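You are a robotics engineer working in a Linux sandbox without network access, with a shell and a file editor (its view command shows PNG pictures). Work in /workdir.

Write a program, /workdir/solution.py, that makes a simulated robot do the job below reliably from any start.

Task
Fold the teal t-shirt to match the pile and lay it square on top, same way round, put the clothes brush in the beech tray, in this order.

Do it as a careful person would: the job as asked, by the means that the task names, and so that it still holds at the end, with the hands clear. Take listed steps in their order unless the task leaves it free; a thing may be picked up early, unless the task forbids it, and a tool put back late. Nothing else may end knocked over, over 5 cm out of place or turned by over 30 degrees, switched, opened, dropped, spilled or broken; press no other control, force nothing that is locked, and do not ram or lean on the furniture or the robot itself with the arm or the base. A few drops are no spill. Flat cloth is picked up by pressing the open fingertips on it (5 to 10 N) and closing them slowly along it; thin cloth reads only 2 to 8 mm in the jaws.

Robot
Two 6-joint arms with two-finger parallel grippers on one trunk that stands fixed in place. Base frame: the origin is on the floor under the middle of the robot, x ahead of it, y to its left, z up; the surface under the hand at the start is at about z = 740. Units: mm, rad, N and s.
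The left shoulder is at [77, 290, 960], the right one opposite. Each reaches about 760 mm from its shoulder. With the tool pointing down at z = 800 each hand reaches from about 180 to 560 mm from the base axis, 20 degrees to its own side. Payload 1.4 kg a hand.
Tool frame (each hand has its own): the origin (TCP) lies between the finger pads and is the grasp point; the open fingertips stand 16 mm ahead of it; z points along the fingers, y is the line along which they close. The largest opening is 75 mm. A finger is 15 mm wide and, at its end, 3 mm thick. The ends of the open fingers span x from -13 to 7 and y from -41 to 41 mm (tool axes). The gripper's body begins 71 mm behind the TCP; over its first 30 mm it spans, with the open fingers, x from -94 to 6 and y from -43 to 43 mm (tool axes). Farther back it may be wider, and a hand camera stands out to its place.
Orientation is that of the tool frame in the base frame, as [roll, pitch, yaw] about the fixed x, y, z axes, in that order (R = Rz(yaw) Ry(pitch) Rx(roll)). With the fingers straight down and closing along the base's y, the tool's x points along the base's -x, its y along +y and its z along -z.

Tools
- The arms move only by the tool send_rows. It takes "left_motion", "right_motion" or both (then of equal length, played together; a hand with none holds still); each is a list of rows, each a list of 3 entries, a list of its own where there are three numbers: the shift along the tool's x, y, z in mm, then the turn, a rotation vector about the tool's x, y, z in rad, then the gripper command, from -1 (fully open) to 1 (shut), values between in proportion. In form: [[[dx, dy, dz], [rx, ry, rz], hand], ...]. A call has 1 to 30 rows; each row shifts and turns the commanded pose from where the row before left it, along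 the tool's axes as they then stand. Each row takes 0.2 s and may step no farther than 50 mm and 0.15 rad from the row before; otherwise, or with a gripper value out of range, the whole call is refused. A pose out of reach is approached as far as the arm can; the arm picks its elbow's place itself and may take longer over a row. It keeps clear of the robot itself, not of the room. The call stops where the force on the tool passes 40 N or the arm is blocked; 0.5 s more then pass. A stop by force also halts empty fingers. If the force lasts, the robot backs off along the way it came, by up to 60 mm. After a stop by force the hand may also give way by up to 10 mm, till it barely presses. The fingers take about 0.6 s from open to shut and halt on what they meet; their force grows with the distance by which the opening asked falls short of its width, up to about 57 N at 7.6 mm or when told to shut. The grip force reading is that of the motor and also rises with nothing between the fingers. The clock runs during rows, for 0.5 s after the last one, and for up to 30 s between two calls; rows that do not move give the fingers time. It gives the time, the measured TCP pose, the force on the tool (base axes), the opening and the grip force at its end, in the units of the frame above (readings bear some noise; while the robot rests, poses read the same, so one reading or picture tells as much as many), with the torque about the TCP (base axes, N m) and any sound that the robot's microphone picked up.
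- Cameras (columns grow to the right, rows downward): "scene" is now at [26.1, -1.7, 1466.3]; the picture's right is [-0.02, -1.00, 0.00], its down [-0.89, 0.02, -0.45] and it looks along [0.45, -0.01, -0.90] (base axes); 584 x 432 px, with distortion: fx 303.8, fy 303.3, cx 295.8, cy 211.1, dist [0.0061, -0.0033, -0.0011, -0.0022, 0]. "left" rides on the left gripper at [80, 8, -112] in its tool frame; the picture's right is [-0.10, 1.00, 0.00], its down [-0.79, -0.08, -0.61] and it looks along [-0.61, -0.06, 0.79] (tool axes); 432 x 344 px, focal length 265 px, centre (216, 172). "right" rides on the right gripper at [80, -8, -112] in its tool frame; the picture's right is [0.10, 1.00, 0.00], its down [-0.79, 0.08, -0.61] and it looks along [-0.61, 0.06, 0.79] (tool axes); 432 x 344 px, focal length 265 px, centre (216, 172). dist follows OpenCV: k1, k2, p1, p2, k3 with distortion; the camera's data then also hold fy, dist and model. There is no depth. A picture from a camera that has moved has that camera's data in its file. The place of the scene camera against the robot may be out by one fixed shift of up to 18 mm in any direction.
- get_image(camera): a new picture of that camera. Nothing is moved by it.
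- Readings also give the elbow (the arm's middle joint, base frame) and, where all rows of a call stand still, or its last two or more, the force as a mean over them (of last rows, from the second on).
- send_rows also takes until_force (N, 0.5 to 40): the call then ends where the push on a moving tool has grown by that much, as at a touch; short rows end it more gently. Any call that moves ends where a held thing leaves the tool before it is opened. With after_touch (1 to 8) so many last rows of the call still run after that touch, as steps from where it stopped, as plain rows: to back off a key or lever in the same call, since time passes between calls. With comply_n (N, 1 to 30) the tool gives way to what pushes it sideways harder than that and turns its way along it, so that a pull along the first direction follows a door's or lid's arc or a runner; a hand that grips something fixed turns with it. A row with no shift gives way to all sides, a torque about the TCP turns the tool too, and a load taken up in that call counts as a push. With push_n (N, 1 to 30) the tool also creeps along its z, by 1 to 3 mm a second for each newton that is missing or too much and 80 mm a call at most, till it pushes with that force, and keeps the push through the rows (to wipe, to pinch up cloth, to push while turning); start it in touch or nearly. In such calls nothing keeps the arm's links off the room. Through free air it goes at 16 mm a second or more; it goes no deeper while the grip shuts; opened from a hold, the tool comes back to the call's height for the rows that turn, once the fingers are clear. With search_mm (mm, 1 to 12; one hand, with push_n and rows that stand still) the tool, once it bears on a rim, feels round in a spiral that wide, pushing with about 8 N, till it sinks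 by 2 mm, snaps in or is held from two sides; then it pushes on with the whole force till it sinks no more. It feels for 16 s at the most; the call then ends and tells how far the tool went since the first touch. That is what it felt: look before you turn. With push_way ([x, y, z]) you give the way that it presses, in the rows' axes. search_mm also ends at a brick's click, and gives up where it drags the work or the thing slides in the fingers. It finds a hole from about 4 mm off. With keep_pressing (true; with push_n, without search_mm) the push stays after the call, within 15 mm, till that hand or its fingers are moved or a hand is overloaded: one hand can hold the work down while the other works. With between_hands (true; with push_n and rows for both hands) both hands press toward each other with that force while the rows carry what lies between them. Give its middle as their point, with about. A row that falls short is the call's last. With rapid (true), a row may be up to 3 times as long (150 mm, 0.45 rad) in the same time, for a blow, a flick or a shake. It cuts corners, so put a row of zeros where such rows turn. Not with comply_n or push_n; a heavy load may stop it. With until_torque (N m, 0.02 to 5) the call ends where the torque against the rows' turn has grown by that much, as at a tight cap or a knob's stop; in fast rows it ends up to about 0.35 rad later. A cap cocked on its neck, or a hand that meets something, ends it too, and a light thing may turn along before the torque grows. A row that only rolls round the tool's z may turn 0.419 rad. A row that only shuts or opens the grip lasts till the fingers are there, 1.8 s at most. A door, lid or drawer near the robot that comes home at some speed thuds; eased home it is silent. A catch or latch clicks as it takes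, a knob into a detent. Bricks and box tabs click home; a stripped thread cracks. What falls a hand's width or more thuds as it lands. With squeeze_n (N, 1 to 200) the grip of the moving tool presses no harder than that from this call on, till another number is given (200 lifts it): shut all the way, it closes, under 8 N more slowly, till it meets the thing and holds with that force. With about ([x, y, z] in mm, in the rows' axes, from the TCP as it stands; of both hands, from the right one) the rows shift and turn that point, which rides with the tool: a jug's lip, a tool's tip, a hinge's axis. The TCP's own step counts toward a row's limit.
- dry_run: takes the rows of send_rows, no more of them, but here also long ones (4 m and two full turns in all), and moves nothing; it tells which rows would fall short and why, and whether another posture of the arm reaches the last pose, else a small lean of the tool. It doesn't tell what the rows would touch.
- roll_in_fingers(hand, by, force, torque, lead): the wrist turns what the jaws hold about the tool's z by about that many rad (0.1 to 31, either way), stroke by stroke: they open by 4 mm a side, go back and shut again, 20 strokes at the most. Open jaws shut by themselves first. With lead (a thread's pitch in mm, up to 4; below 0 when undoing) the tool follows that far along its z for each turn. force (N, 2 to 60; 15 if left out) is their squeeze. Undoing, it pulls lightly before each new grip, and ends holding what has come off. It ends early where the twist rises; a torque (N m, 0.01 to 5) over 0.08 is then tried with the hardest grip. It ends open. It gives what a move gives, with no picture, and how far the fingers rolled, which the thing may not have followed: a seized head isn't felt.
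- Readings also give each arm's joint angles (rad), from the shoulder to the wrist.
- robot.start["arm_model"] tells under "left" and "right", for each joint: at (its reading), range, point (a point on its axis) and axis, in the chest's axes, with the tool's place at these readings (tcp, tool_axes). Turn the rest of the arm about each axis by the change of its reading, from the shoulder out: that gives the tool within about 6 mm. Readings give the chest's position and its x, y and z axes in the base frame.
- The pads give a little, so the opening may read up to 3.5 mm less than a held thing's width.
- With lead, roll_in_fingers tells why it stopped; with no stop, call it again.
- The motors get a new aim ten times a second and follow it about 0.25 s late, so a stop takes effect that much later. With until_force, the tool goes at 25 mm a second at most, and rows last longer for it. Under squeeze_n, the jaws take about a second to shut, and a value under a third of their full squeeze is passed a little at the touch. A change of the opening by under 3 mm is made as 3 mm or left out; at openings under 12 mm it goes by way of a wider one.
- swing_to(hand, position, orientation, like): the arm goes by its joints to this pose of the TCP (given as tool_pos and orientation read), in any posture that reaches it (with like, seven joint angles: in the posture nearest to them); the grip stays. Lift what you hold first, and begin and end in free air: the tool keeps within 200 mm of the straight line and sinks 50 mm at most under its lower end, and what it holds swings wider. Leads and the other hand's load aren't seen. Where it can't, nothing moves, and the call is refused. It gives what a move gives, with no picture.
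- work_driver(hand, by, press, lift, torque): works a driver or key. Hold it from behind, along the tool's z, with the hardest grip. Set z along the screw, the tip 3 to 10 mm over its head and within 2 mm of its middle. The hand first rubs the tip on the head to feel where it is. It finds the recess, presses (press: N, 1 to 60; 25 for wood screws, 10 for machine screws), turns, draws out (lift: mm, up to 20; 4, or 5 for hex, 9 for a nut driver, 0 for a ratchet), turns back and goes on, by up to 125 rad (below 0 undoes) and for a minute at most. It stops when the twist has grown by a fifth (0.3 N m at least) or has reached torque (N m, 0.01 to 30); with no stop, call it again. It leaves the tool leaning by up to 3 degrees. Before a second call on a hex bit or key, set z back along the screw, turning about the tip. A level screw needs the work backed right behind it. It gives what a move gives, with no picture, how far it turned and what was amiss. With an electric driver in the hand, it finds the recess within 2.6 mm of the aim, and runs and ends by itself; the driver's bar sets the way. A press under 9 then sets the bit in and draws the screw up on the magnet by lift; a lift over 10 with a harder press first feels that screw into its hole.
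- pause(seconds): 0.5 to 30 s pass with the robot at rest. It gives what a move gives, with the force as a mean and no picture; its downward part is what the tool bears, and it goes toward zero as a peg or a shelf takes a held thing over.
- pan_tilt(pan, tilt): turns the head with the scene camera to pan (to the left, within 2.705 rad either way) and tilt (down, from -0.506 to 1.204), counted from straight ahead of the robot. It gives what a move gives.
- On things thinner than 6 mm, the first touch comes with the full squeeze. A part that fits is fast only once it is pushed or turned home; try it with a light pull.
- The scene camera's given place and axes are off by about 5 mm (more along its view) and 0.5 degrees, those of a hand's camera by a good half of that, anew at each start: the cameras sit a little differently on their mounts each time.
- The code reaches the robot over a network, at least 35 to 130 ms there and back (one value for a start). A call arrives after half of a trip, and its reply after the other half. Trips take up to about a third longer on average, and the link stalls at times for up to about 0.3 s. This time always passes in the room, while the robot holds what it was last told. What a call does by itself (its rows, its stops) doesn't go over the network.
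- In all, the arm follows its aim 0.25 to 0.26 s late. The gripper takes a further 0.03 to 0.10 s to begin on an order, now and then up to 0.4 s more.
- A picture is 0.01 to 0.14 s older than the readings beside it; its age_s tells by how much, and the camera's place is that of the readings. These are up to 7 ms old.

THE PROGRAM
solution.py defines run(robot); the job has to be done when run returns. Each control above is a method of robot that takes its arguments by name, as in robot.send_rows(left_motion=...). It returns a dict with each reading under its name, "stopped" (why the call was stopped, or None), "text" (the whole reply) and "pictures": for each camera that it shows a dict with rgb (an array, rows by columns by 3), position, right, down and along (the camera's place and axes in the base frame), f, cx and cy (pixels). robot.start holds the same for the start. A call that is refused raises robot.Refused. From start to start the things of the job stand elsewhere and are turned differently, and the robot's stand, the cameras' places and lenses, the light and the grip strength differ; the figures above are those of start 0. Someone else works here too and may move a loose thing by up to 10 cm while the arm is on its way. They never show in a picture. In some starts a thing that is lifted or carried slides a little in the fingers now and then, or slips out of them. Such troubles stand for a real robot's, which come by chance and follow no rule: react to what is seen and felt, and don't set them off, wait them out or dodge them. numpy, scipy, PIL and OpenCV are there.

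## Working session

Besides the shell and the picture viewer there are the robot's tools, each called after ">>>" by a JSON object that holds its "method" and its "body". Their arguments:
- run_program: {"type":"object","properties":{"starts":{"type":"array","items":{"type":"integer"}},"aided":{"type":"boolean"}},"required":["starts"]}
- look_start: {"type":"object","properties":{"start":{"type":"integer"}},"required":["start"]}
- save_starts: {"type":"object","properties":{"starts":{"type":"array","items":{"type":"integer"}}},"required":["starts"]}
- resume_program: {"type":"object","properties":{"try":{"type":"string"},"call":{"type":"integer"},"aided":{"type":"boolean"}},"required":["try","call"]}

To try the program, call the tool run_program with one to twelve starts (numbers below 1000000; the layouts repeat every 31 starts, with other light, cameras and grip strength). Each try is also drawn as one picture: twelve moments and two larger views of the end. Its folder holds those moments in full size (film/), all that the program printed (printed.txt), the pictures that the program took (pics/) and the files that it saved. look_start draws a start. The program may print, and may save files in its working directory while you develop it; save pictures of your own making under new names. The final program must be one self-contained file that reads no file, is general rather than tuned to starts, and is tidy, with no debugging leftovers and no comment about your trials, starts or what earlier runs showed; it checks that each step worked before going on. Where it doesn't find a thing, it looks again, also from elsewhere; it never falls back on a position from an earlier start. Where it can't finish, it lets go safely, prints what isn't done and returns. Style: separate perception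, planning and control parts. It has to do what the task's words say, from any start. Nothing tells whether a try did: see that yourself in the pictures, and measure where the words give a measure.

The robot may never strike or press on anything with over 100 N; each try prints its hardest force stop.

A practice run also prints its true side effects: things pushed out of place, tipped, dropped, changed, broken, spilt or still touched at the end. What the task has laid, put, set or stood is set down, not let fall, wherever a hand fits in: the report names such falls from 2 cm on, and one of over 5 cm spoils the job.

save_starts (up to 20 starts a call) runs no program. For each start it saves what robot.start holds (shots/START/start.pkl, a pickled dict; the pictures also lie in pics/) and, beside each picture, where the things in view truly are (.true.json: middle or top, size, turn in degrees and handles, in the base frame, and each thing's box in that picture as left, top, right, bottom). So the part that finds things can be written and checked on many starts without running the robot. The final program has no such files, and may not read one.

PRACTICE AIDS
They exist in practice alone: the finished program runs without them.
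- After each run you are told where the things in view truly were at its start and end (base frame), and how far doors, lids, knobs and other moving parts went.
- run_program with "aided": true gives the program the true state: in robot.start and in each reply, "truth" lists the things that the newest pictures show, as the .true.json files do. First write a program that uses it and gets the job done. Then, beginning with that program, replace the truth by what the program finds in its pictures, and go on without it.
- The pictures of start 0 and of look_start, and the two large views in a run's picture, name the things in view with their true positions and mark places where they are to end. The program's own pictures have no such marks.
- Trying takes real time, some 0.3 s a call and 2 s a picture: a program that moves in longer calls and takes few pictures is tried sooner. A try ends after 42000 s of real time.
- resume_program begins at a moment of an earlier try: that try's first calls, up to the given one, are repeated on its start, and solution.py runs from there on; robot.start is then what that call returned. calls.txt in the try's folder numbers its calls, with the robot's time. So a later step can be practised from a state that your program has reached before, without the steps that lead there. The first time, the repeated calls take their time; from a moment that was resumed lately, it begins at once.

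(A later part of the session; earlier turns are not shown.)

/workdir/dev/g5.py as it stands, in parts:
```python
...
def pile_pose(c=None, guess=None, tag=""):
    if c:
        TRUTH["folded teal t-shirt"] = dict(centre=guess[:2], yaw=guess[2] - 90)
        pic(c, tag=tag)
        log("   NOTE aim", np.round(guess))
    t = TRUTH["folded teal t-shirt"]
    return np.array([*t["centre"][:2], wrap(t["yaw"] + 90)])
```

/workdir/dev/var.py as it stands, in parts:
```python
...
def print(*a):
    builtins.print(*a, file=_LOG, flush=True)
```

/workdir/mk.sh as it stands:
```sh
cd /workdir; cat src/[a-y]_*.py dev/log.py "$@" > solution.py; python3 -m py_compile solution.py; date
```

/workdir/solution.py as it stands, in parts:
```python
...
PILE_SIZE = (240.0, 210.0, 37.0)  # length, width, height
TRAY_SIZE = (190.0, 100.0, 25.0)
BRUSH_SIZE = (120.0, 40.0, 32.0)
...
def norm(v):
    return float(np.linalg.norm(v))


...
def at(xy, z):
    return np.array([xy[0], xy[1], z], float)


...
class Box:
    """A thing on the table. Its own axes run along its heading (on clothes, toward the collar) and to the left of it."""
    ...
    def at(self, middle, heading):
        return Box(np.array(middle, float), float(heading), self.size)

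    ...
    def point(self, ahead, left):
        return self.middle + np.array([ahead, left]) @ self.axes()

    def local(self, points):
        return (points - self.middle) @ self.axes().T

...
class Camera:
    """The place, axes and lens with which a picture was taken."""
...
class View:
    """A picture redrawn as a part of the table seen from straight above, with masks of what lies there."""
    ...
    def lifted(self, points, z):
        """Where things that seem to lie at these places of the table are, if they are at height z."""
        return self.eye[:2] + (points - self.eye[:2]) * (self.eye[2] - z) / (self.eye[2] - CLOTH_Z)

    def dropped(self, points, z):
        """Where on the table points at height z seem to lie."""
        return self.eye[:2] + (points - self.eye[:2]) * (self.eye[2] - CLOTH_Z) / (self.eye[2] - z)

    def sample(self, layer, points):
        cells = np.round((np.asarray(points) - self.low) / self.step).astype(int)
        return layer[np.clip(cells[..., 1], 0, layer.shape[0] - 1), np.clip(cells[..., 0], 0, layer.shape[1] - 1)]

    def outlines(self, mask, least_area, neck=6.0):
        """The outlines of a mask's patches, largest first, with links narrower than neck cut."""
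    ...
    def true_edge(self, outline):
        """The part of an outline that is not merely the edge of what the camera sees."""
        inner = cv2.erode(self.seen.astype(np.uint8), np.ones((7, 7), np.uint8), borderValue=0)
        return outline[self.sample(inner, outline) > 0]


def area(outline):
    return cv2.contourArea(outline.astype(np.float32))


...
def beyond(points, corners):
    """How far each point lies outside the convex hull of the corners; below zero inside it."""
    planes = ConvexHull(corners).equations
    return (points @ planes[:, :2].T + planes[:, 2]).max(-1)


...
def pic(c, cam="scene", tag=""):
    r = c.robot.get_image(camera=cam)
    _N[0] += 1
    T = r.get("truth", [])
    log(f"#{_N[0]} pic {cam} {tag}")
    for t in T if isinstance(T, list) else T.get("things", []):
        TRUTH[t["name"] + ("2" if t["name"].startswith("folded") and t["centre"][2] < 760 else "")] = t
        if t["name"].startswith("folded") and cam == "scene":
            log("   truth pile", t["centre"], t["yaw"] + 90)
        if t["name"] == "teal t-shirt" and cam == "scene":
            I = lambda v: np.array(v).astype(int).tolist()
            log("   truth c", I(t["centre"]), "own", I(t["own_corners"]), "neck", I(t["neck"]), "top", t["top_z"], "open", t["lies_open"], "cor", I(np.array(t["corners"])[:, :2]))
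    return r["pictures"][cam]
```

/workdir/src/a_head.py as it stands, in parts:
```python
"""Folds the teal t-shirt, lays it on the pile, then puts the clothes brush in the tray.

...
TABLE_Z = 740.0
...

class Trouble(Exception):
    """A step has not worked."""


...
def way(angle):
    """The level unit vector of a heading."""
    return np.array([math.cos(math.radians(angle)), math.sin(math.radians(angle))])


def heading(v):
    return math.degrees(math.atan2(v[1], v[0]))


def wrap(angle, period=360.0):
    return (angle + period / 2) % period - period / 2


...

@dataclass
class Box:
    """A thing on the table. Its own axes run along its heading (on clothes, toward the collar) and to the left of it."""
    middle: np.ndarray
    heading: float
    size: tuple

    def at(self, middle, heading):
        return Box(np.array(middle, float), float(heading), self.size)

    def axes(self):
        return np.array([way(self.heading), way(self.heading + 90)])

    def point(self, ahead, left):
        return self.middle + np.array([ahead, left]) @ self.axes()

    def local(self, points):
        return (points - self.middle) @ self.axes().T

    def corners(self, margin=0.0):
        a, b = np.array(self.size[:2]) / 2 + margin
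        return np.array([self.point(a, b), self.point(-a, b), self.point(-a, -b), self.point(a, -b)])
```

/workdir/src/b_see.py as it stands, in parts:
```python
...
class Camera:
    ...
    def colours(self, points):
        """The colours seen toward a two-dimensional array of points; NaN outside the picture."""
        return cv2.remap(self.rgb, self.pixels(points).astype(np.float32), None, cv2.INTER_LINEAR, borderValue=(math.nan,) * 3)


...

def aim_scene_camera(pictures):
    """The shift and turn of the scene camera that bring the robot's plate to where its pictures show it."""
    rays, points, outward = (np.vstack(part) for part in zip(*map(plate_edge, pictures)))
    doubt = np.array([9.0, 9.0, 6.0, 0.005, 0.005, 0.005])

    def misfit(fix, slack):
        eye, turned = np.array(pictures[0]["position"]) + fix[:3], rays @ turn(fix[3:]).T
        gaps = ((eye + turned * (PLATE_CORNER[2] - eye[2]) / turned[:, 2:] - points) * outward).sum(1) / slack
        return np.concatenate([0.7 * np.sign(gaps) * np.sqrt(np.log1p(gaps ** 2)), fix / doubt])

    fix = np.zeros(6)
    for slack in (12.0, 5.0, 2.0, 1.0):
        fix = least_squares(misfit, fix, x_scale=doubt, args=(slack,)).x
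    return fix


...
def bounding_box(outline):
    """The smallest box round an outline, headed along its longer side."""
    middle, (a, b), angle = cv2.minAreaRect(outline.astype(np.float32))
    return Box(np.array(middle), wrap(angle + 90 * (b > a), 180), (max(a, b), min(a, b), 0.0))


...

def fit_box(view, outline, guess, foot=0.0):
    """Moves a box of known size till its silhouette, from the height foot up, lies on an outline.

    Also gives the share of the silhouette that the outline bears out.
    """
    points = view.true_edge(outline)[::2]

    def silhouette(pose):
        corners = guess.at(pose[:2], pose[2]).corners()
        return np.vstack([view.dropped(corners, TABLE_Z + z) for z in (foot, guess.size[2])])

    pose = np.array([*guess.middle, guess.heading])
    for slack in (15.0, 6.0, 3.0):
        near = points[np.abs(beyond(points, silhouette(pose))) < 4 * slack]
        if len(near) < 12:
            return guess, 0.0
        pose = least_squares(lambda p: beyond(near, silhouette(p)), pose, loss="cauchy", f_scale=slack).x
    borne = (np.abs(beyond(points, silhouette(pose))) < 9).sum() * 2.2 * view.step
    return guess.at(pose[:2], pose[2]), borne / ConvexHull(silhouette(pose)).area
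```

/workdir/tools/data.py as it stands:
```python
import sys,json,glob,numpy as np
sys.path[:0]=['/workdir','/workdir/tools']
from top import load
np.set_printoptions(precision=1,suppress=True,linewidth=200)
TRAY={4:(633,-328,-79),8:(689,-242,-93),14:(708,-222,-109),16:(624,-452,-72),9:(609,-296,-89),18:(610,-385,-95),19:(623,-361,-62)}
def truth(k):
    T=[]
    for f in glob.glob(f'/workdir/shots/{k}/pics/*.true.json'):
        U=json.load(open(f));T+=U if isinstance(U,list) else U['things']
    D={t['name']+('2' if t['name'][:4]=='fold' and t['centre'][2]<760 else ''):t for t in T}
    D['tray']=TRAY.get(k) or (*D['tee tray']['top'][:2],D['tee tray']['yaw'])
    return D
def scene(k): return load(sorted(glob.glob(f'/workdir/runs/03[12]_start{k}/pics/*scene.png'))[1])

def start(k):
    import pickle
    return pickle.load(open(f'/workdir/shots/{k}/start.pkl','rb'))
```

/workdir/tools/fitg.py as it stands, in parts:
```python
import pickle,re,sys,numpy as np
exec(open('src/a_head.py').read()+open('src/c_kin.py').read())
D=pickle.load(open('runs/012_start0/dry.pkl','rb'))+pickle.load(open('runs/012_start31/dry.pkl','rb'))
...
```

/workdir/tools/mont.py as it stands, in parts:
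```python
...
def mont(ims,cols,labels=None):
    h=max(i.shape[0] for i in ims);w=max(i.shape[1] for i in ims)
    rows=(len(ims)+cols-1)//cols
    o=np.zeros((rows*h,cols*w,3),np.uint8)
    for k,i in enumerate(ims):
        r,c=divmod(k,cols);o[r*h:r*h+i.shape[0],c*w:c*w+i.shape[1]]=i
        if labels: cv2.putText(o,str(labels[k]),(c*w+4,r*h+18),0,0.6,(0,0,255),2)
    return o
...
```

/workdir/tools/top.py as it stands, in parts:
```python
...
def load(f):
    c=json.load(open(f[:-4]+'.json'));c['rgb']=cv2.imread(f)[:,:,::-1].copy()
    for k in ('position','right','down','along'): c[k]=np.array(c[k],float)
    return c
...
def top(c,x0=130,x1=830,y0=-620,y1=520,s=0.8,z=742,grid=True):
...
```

View /workdir/v/a.png

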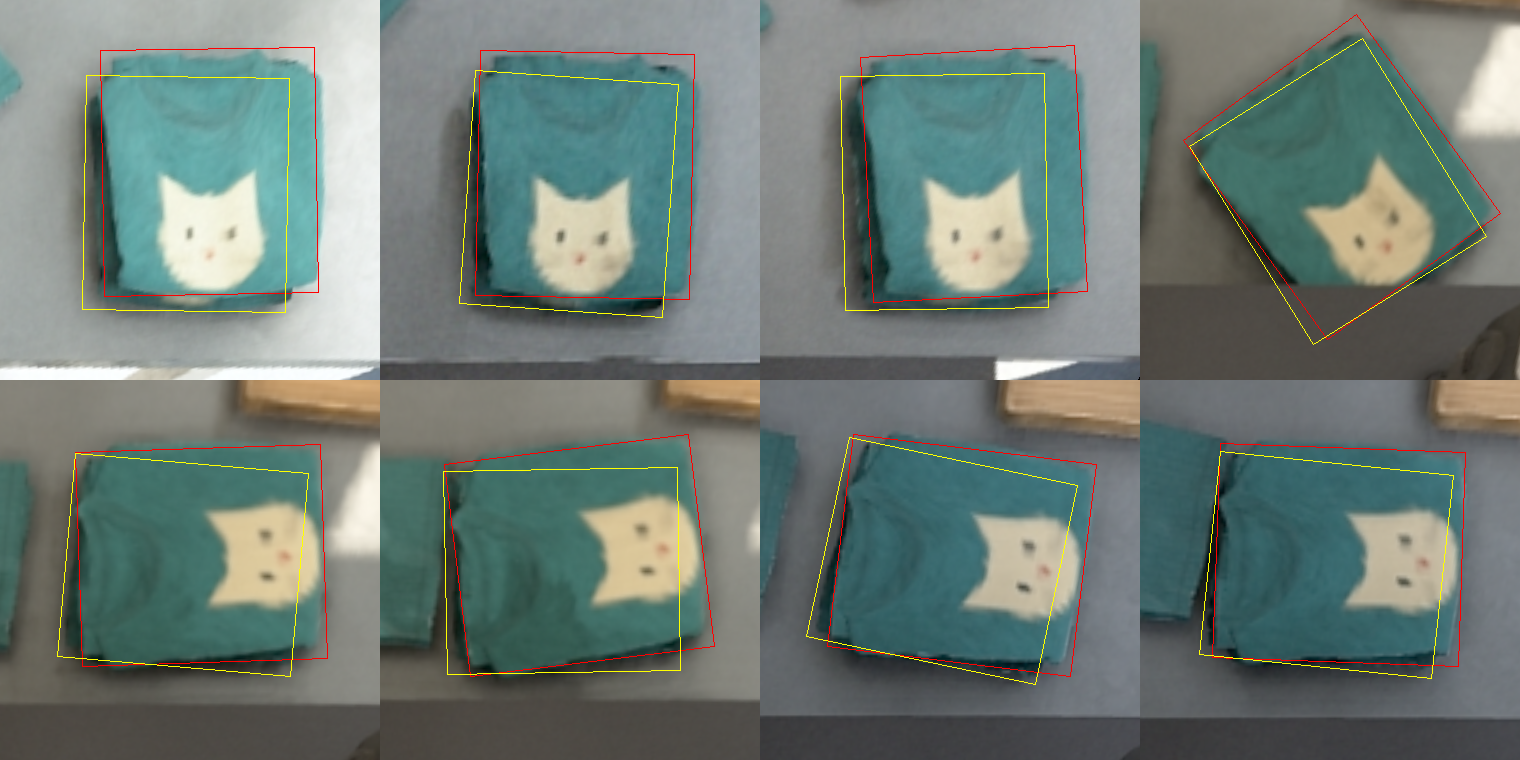

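```bash
cd /workdir && cat > /tmp/q.py <<'E'
import sys,pickle,re; sys.path.insert(0,'/workdir/tools')
from data import *
from solution import *
S=pickle.load(open('/tmp/piles.pkl','rb'));D=[];TR=[];BR=[]
near=lambda O,c:min(O,key=lambda o:norm(o.mean(0)-c[:2]))
for p,fix,B,tag in S:
    if tag=='butt':continue
    v=View(Camera(p,fix));q=.7*np.array(B[0])+.3*np.array(B[1]);g=Box(q[:2],q[2],PILE_SIZE)
    o=v.true_edge(near(v.outlines(v.teal,20000,8),q));o=o[np.abs(g.local(v.lifted(o,765))).max(1)<140]
    D.append((v,o[::3],g))
    if tag.isdigit():
        T=truth(int(tag));b,tr=T['clothes brush'],T['tray'];W=v.outlines(v.warm,2500)
        for L,g in((TR,Box(np.array(tr[:2]),tr[2],TRAY_SIZE)),(BR,Box(np.array(b['centre'][:2]),b['yaw']+90,BRUSH_SIZE))): L.append((v,near(W,g.middle)[::2],g))
def sil(v,g,M): return np.array([v.dropped(g.point(a,b),740+z) for a,b,z in M])
def ev(D,M):
    R=[]
    for v,o,g in D:
        x=least_squares(lambda p:beyond(o,sil(v,g.at(p[:2],p[2]),M)),[*g.middle,g.heading],loss='cauchy',f_scale=3).x;R.append(x-[*g.middle,g.heading])
    R=np.array(R);print(R[:20].mean(0),R[:20].std(0));print(R[20:].T)
M0=np.array([[115,100,30],[-115,90,30],[-115,-90,30],[115,-100,30],[110,100,10],[-115,90,10],[-115,-90,10],[110,-100,10]],float)
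def mk(x): return np.array([[*x[2*i:2*i+2],z] for z in x[8:] for i in range(4)])
x0=np.r_[M0[:4,:2].ravel(),30,10]
x=least_squares(lambda x:np.concatenate([beyond(o,sil(v,g,mk(x)))*(1 if i<20 else 1.6) for i,(v,o,g) in enumerate(D)]),x0,loss='cauchy',f_scale=3).x
print(x.round());ev(D,mk(x.round()))
bx=lambda x:np.array([[a*x[0],b*x[1],z] for a in(-1,1) for b in(-1,1) for z in x[2:]])
for L,x0 in((TR,[95,50,3,25]),(BR,[60,20,18,32])):
    x=least_squares(lambda x:np.concatenate([beyond(o,sil(v,g,bx(x))) for v,o,g in L]),x0,loss='cauchy',f_scale=3).x;print(x);ev(L,bx(x.round()))
for L in (TR,BR):
    print(np.array([[np.median(v.sample(l,(o*.7+.3*o.mean(0)))) for l in(v.redness,v.vivid)]+[area(o)/1e4] for v,o,g in L]).T.round(2).tolist())
E
python3 /tmp/q.py
```

```text
[ 118.  103. -113.   95. -116. -105.  108. -110.   30.   20.]
[ 0.1 -0.5 -0.1] [1.3 1.3 0.2]
[[ 0.1 -0.3 -0.4 -2.   0.9 -0.6  1.6  2.7]
 [ 0.9  0.8 -0.3 -0.   0.3 -0.3  0.7  0.5]
 [-0.3 -0.5 -0.4 -0.9 -0.7  0.5 -0.3 -0.1]]
[95.7 50.9 11.3 29.2]
[ 0.5  1.2 -0. ] [1.7 1.1 0.3]
[]
[59.1 21.6 22.1 38.7]
[-0.6  0.1  0.1] [1.4 1.1 0.6]
[]
[[0.51, 0.51, 0.48, 0.48, 0.51, 0.51, 0.52, 0.5, 0.51, 0.5, 0.52, 0.5, 0.51, 0.5, 0.51, 0.5, 0.52, 0.52, 0.51, 0.51], [0.48, 0.5, 0.44, 0.52, 0.5, 0.54, 0.56, 0.52, 0.52, 0.51, 0.53, 0.51, 0.52, 0.53, 0.53, 0.51, 0.49, 0.51, 0.5, 0.5], [2.36, 2.39, 2.35, 2.44, 2.38, 2.37, 2.42, 2.34, 2.39, 2.39, 2.35, 2.37, 2.44, 2.42, 2.44, 2.33, 2.4, 2.44, 2.39, 2.36]]
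[[0.63, 0.63, 0.63, 0.61, 0.63, 0.63, 0.63, 0.62, 0.63, 0.63, 0.63, 0.63, 0.64, 0.63, 0.63, 0.62, 0.64, 0.64, 0.62, 0.63], [0.61, 0.61, 0.62, 0.62, 0.6, 0.6, 0.64, 0.63, 0.6, 0.59, 0.62, 0.61, 0.6, 0.62, 0.61, 0.61, 0.6, 0.61, 0.61, 0.61], [0.64, 0.64, 0.67, 0.71, 0.65, 0.68, 0.67, 0.72, 0.7, 0.66, 0.64, 0.75, 0.71, 0.62, 0.63, 0.71, 0.64, 0.64, 0.66, 0.67]]
```

```bash
cd /workdir && python3 - <<'E'
s=open('src/a_head.py').read()
a=s.index('PILE_SIZE');b=s.index('\n\nclass Trouble')
s=s[:a]+'''PILE_TOP = TABLE_Z + 38
TRAY_RIM, TRAY_FLOOR = 25.0, 5.0  # heights over the table
'''+s[b:]
s=s.replace('''        a, b = np.array(self.size[:2]) / 2 + margin
        return np.array([self.point(a, b), self.point(-a, b), self.point(-a, -b), self.point(a, -b)])
''','''        a, b = np.array(self.size) / 2 + margin
        return np.array([self.point(a, b), self.point(-a, b), self.point(-a, -b), self.point(a, -b)])

    def distance(self, points):
        """How far points lie outside the box; below zero inside it."""
        out = np.abs(self.local(points)) - np.array(self.size) / 2
        return np.linalg.norm(np.maximum(out, 0), axis=-1) + np.minimum(out.max(-1), 0)
''')
open('src/a_head.py','w').write(s)
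s=open('src/b_see.py').read()
s=s.replace('(max(a, b), min(a, b), 0.0))','(max(a, b), min(a, b)))')
s=s[:s.index('def fit_box')]+'''@dataclass
class Shape:
    """A rigid thing's size, and the corners and heights that make its silhouette."""
    size: tuple
    heights: tuple
    corners: tuple = None

    def silhouette(self, view, middle, heading):
        box = Box(middle, heading, self.size)
        corners = np.array([box.point(*c) for c in self.corners]) if self.corners else box.corners()
        return np.vstack([view.dropped(corners, TABLE_Z + z) for z in self.heights])

    def fit(self, view, outline, guess):
        """Moves the silhouette from a guess onto an outline. Also gives the share of it that the outline bears out."""
        points = view.true_edge(outline)[::2]
        pose = np.array([*guess.middle, guess.heading])

        def gaps(pose, points):
            return beyond(points, self.silhouette(view, pose[:2], pose[2]))

        for slack in (15.0, 6.0, 3.0):
            near = points[np.abs(gaps(pose, points)) < 4 * slack]
            if len(near) > 12:
                pose = least_squares(gaps, pose, loss="cauchy", f_scale=slack, args=(near,)).x
        borne = (np.abs(gaps(pose, points)) < 9).sum() * 2.2 * view.step
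        return Box(pose[:2], pose[2], self.size), borne / ConvexHull(self.silhouette(view, pose[:2], pose[2])).area

    def best_fit(self, view, outlines, turns=(0,), least_share=0.5):
        """The thing's place on the outline that suits it best, or None."""
        fits = []
        for outline in outlines:
            box = bounding_box(view.lifted(outline, TABLE_Z + np.mean(self.heights)))
            if 0.6 < box.size[0] / self.size[0] < 1.45 and box.size[1] < self.size[1] + 80:
                fits += [self.fit(view, outline, box.at(box.middle, box.heading + t)) for t in turns]
        box, share = max(fits, key=lambda fit: fit[1], default=(None, 0))
        return box if share > least_share else None


PILE = Shape((234.0, 204.0), (20, 30), ((118, 103), (-113, 95), (-116, -105), (108, -110)))
TOPPED_PILE = Shape((240.0, 212.0), (20, 48))
TRAY = Shape((191.0, 102.0), (11, 29))
BRUSH = Shape((118.0, 43.0), (22, 39))


def find_tray(view):
    outlines = [o for o in view.outlines(view.warm, 9000) if area(o) < 32000]
    return TRAY.best_fit(view, outlines)


def find_brush(view):
    return BRUSH.best_fit(view, view.outlines(view.warm & (view.redness > 0.565) & (view.redness < 0.8), 1500, 14))


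def print_place(view, outline):
    """The middle of the pale print within a garment's outline, or None."""
    inside = cv2.fillPoly(np.zeros(view.seen.shape, np.uint8), [((outline - view.low) / view.step).astype(np.int32)], 1)
    patches = view.outlines((inside > 0) & view.seen & ~view.teal, 800, 12)
    return patches[0].mean(0) if patches else None


def find_pile(view):
    """The pile of folded shirts, headed away from the print on its top."""
    for outline in view.outlines(view.teal, 25000, 20)[::-1]:
        box = bounding_box(view.lifted(outline, PILE_TOP))
        if box.size[0] < 300:
            mark = print_place(view, outline)
            collar = 0.0 if mark is None else heading(box.middle - view.lifted(mark, PILE_TOP))
            return follow_pile(view, box.at(box.middle, collar + wrap(box.heading - collar, 90)))
    return None


def follow_pile(view, guess, shape=PILE):
    """The pile near a guess, or None."""
    outlines = view.outlines(view.teal, 15000, 8)
    if not outlines:
        return None
    outline = max(outlines, key=lambda o: cv2.pointPolygonTest(o.astype(np.float32), guess.middle.tolist(), True))
    box, share = max((shape.fit(view, outline, guess.at(guess.middle, guess.heading + t)) for t in (0, -15, 15)), key=lambda fit: fit[1])
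    return replace(box, size=PILE.size) if share > 0.35 else None


def find_shirt(view, pile):
    """The outline of the loose shirt, counterclockwise, or None."""
    off_pile = beyond(view.grid, PILE.silhouette(view, pile.middle, pile.heading)) > 8
    outlines = view.outlines(view.teal & off_pile, 30000, 8)
    if not outlines:
        return None
    return outlines[0] if cv2.contourArea(outlines[0].astype(np.float32), True) > 0 else outlines[0][::-1]


def edge_point(outline, corner_heading, distance):
    """A point of an outline and the inward heading there, a distance on (counterclockwise) from its outermost corner."""
    path = np.roll(outline, -int(np.argmax(outline @ way(corner_heading))), axis=0)[::int(np.sign(distance))]
    reach = np.maximum.accumulate(np.linalg.norm(path - path[0], axis=1))
    before, point, after = (path[np.abs(reach - abs(distance) - d) < 8].mean(0) for d in (-45, 0, 10))
    return point, heading(after - before) + 90 * np.sign(distance)


def strip_edges(outline, strip, ahead):
    """How far to the left of a strip's axis its right and its left edge lie at a station."""
    local = strip.local(outline)
    across = local[np.abs(local[:, 0] - ahead) < 15, 1]
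    middle = (across.min() + across.max()) / 2
    return np.median(across[across <= middle]), np.median(across[across >= middle])


def measure_strip(outline, about):
    """The box along the middle line of the shirt with its sides folded under, headed roughly as given."""
    box = bounding_box(outline)
    box = box.at(box.middle, about + wrap(box.heading - about, 180))
    stations = np.linspace(-0.42, 0.36, 12) * box.size[0]
    edges = np.array([strip_edges(outline, box, s) for s in stations])
    slope, offset = np.polyfit(stations, edges.mean(1), 1)
    box = box.at(box.point(0, offset), box.heading + math.degrees(math.atan(slope)))
    ahead = box.local(outline)[:, 0]
    hem, collar = np.percentile(ahead, (4, 99))
    return Box(box.point((hem + collar) / 2, 0), box.heading, (collar - hem, float(np.diff(edges).max())))


def find_clutter(view, brush):
    """Points of the table on which something other than the clothes and the brush lies."""
    usual = cv2.medianBlur(np.clip(view.brightness, 0, 255).astype(np.uint8), 61)
    odd = view.seen & ((view.vivid > 0.35) | (view.brightness < 0.75 * usual))
    known = cv2.dilate(view.teal.astype(np.uint8), np.ones((25, 25), np.uint8)) > 0
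    known |= beyond(view.grid, np.vstack([BRUSH.silhouette(view, brush.middle, brush.heading), brush.corners()])) < 20
    return np.vstack([np.empty((0, 2)), *view.outlines(odd & ~known, 150, 9)])
'''
open('src/b_see.py','w').write(s)
E
sh mk.sh; cat > /tmp/p.py <<'E'
import sys,time; sys.path.insert(0,'/workdir/tools')
from data import *
from solution import *
from top import mont
R=[];ims=[]
for k in range(20):
    p=scene(k);T=truth(k);t0=time.time();fix=aim_scene_camera([p,start(k)["pictures"]["scene"]])
    c=Camera(p,fix);v=View(c)
    pile,tray,brush=find_pile(v),find_tray(v),find_brush(v);o=find_shirt(v,pile);cl=find_clutter(v,brush)
    t,b,tr=T['folded teal t-shirt'],T['clothes brush'],T['tray'];oc=np.array(T['teal t-shirt']['own_corners'])[:,:2]
    h,hn=edge_point(o,142,88);s,sn=edge_point(o,70,-180)
    r=[*(pile.middle-t['centre'][:2]),pile.heading-t['yaw']-90,*(tray.middle-tr[:2]),wrap(tray.heading-tr[2],180),*(brush.middle-b['centre'][:2]),wrap(brush.heading-b['yaw']-90,180),*(h-oc[0]),wrap(hn),*(s-oc[3]),wrap(sn-180)]
    R.append(r)
    if k==0: print(h,s,time.time()-t0)
    im=np.nan_to_num(c.colours(np.dstack([v.grid,v.grid[...,0]*0+743])))[:,:,::-1].astype('u1').copy()
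    for q in cl: cv2.circle(im,tuple(((q-v.low)/1.5).astype(int).tolist()),2,(255,0,255),-1)
    for q in (h,s): cv2.circle(im,tuple(((q-v.low)/1.5).astype(int).tolist()),6,(0,0,255),-1)
    ims.append(cv2.resize(im.transpose(1,0,2)[::-1,::-1],None,fx=.32,fy=.32,interpolation=cv2.INTER_AREA))
R=np.array(R);print('mean',R.mean(0));print('min',R.min(0));print('max',R.max(0))
cv2.imwrite('v/a.png',mont(ims,4))
E
python3 /tmp/p.py
```

```text
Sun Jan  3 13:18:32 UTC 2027
[202.6 106.5] [566.2 101.2] 0.43641114234924316
mean [  -0.9    0.7   -0.9    0.5    1.1    0.    -0.5    0.2    0.2  -17.3  -92.7  -12.1   69.1 -161.5   16.9]
min [  -3.8   -1.    -1.5   -3.1   -0.3   -0.7   -3.4   -2.    -1.3  -24.5  -94.5  -16.7   57.1 -165.8   12. ]
max [   1.3    2.4   -0.5    2.8    3.2    0.5    1.5    2.3    1.5   -5.4  -91.    -3.7   91.6 -151.8   23.8]
```

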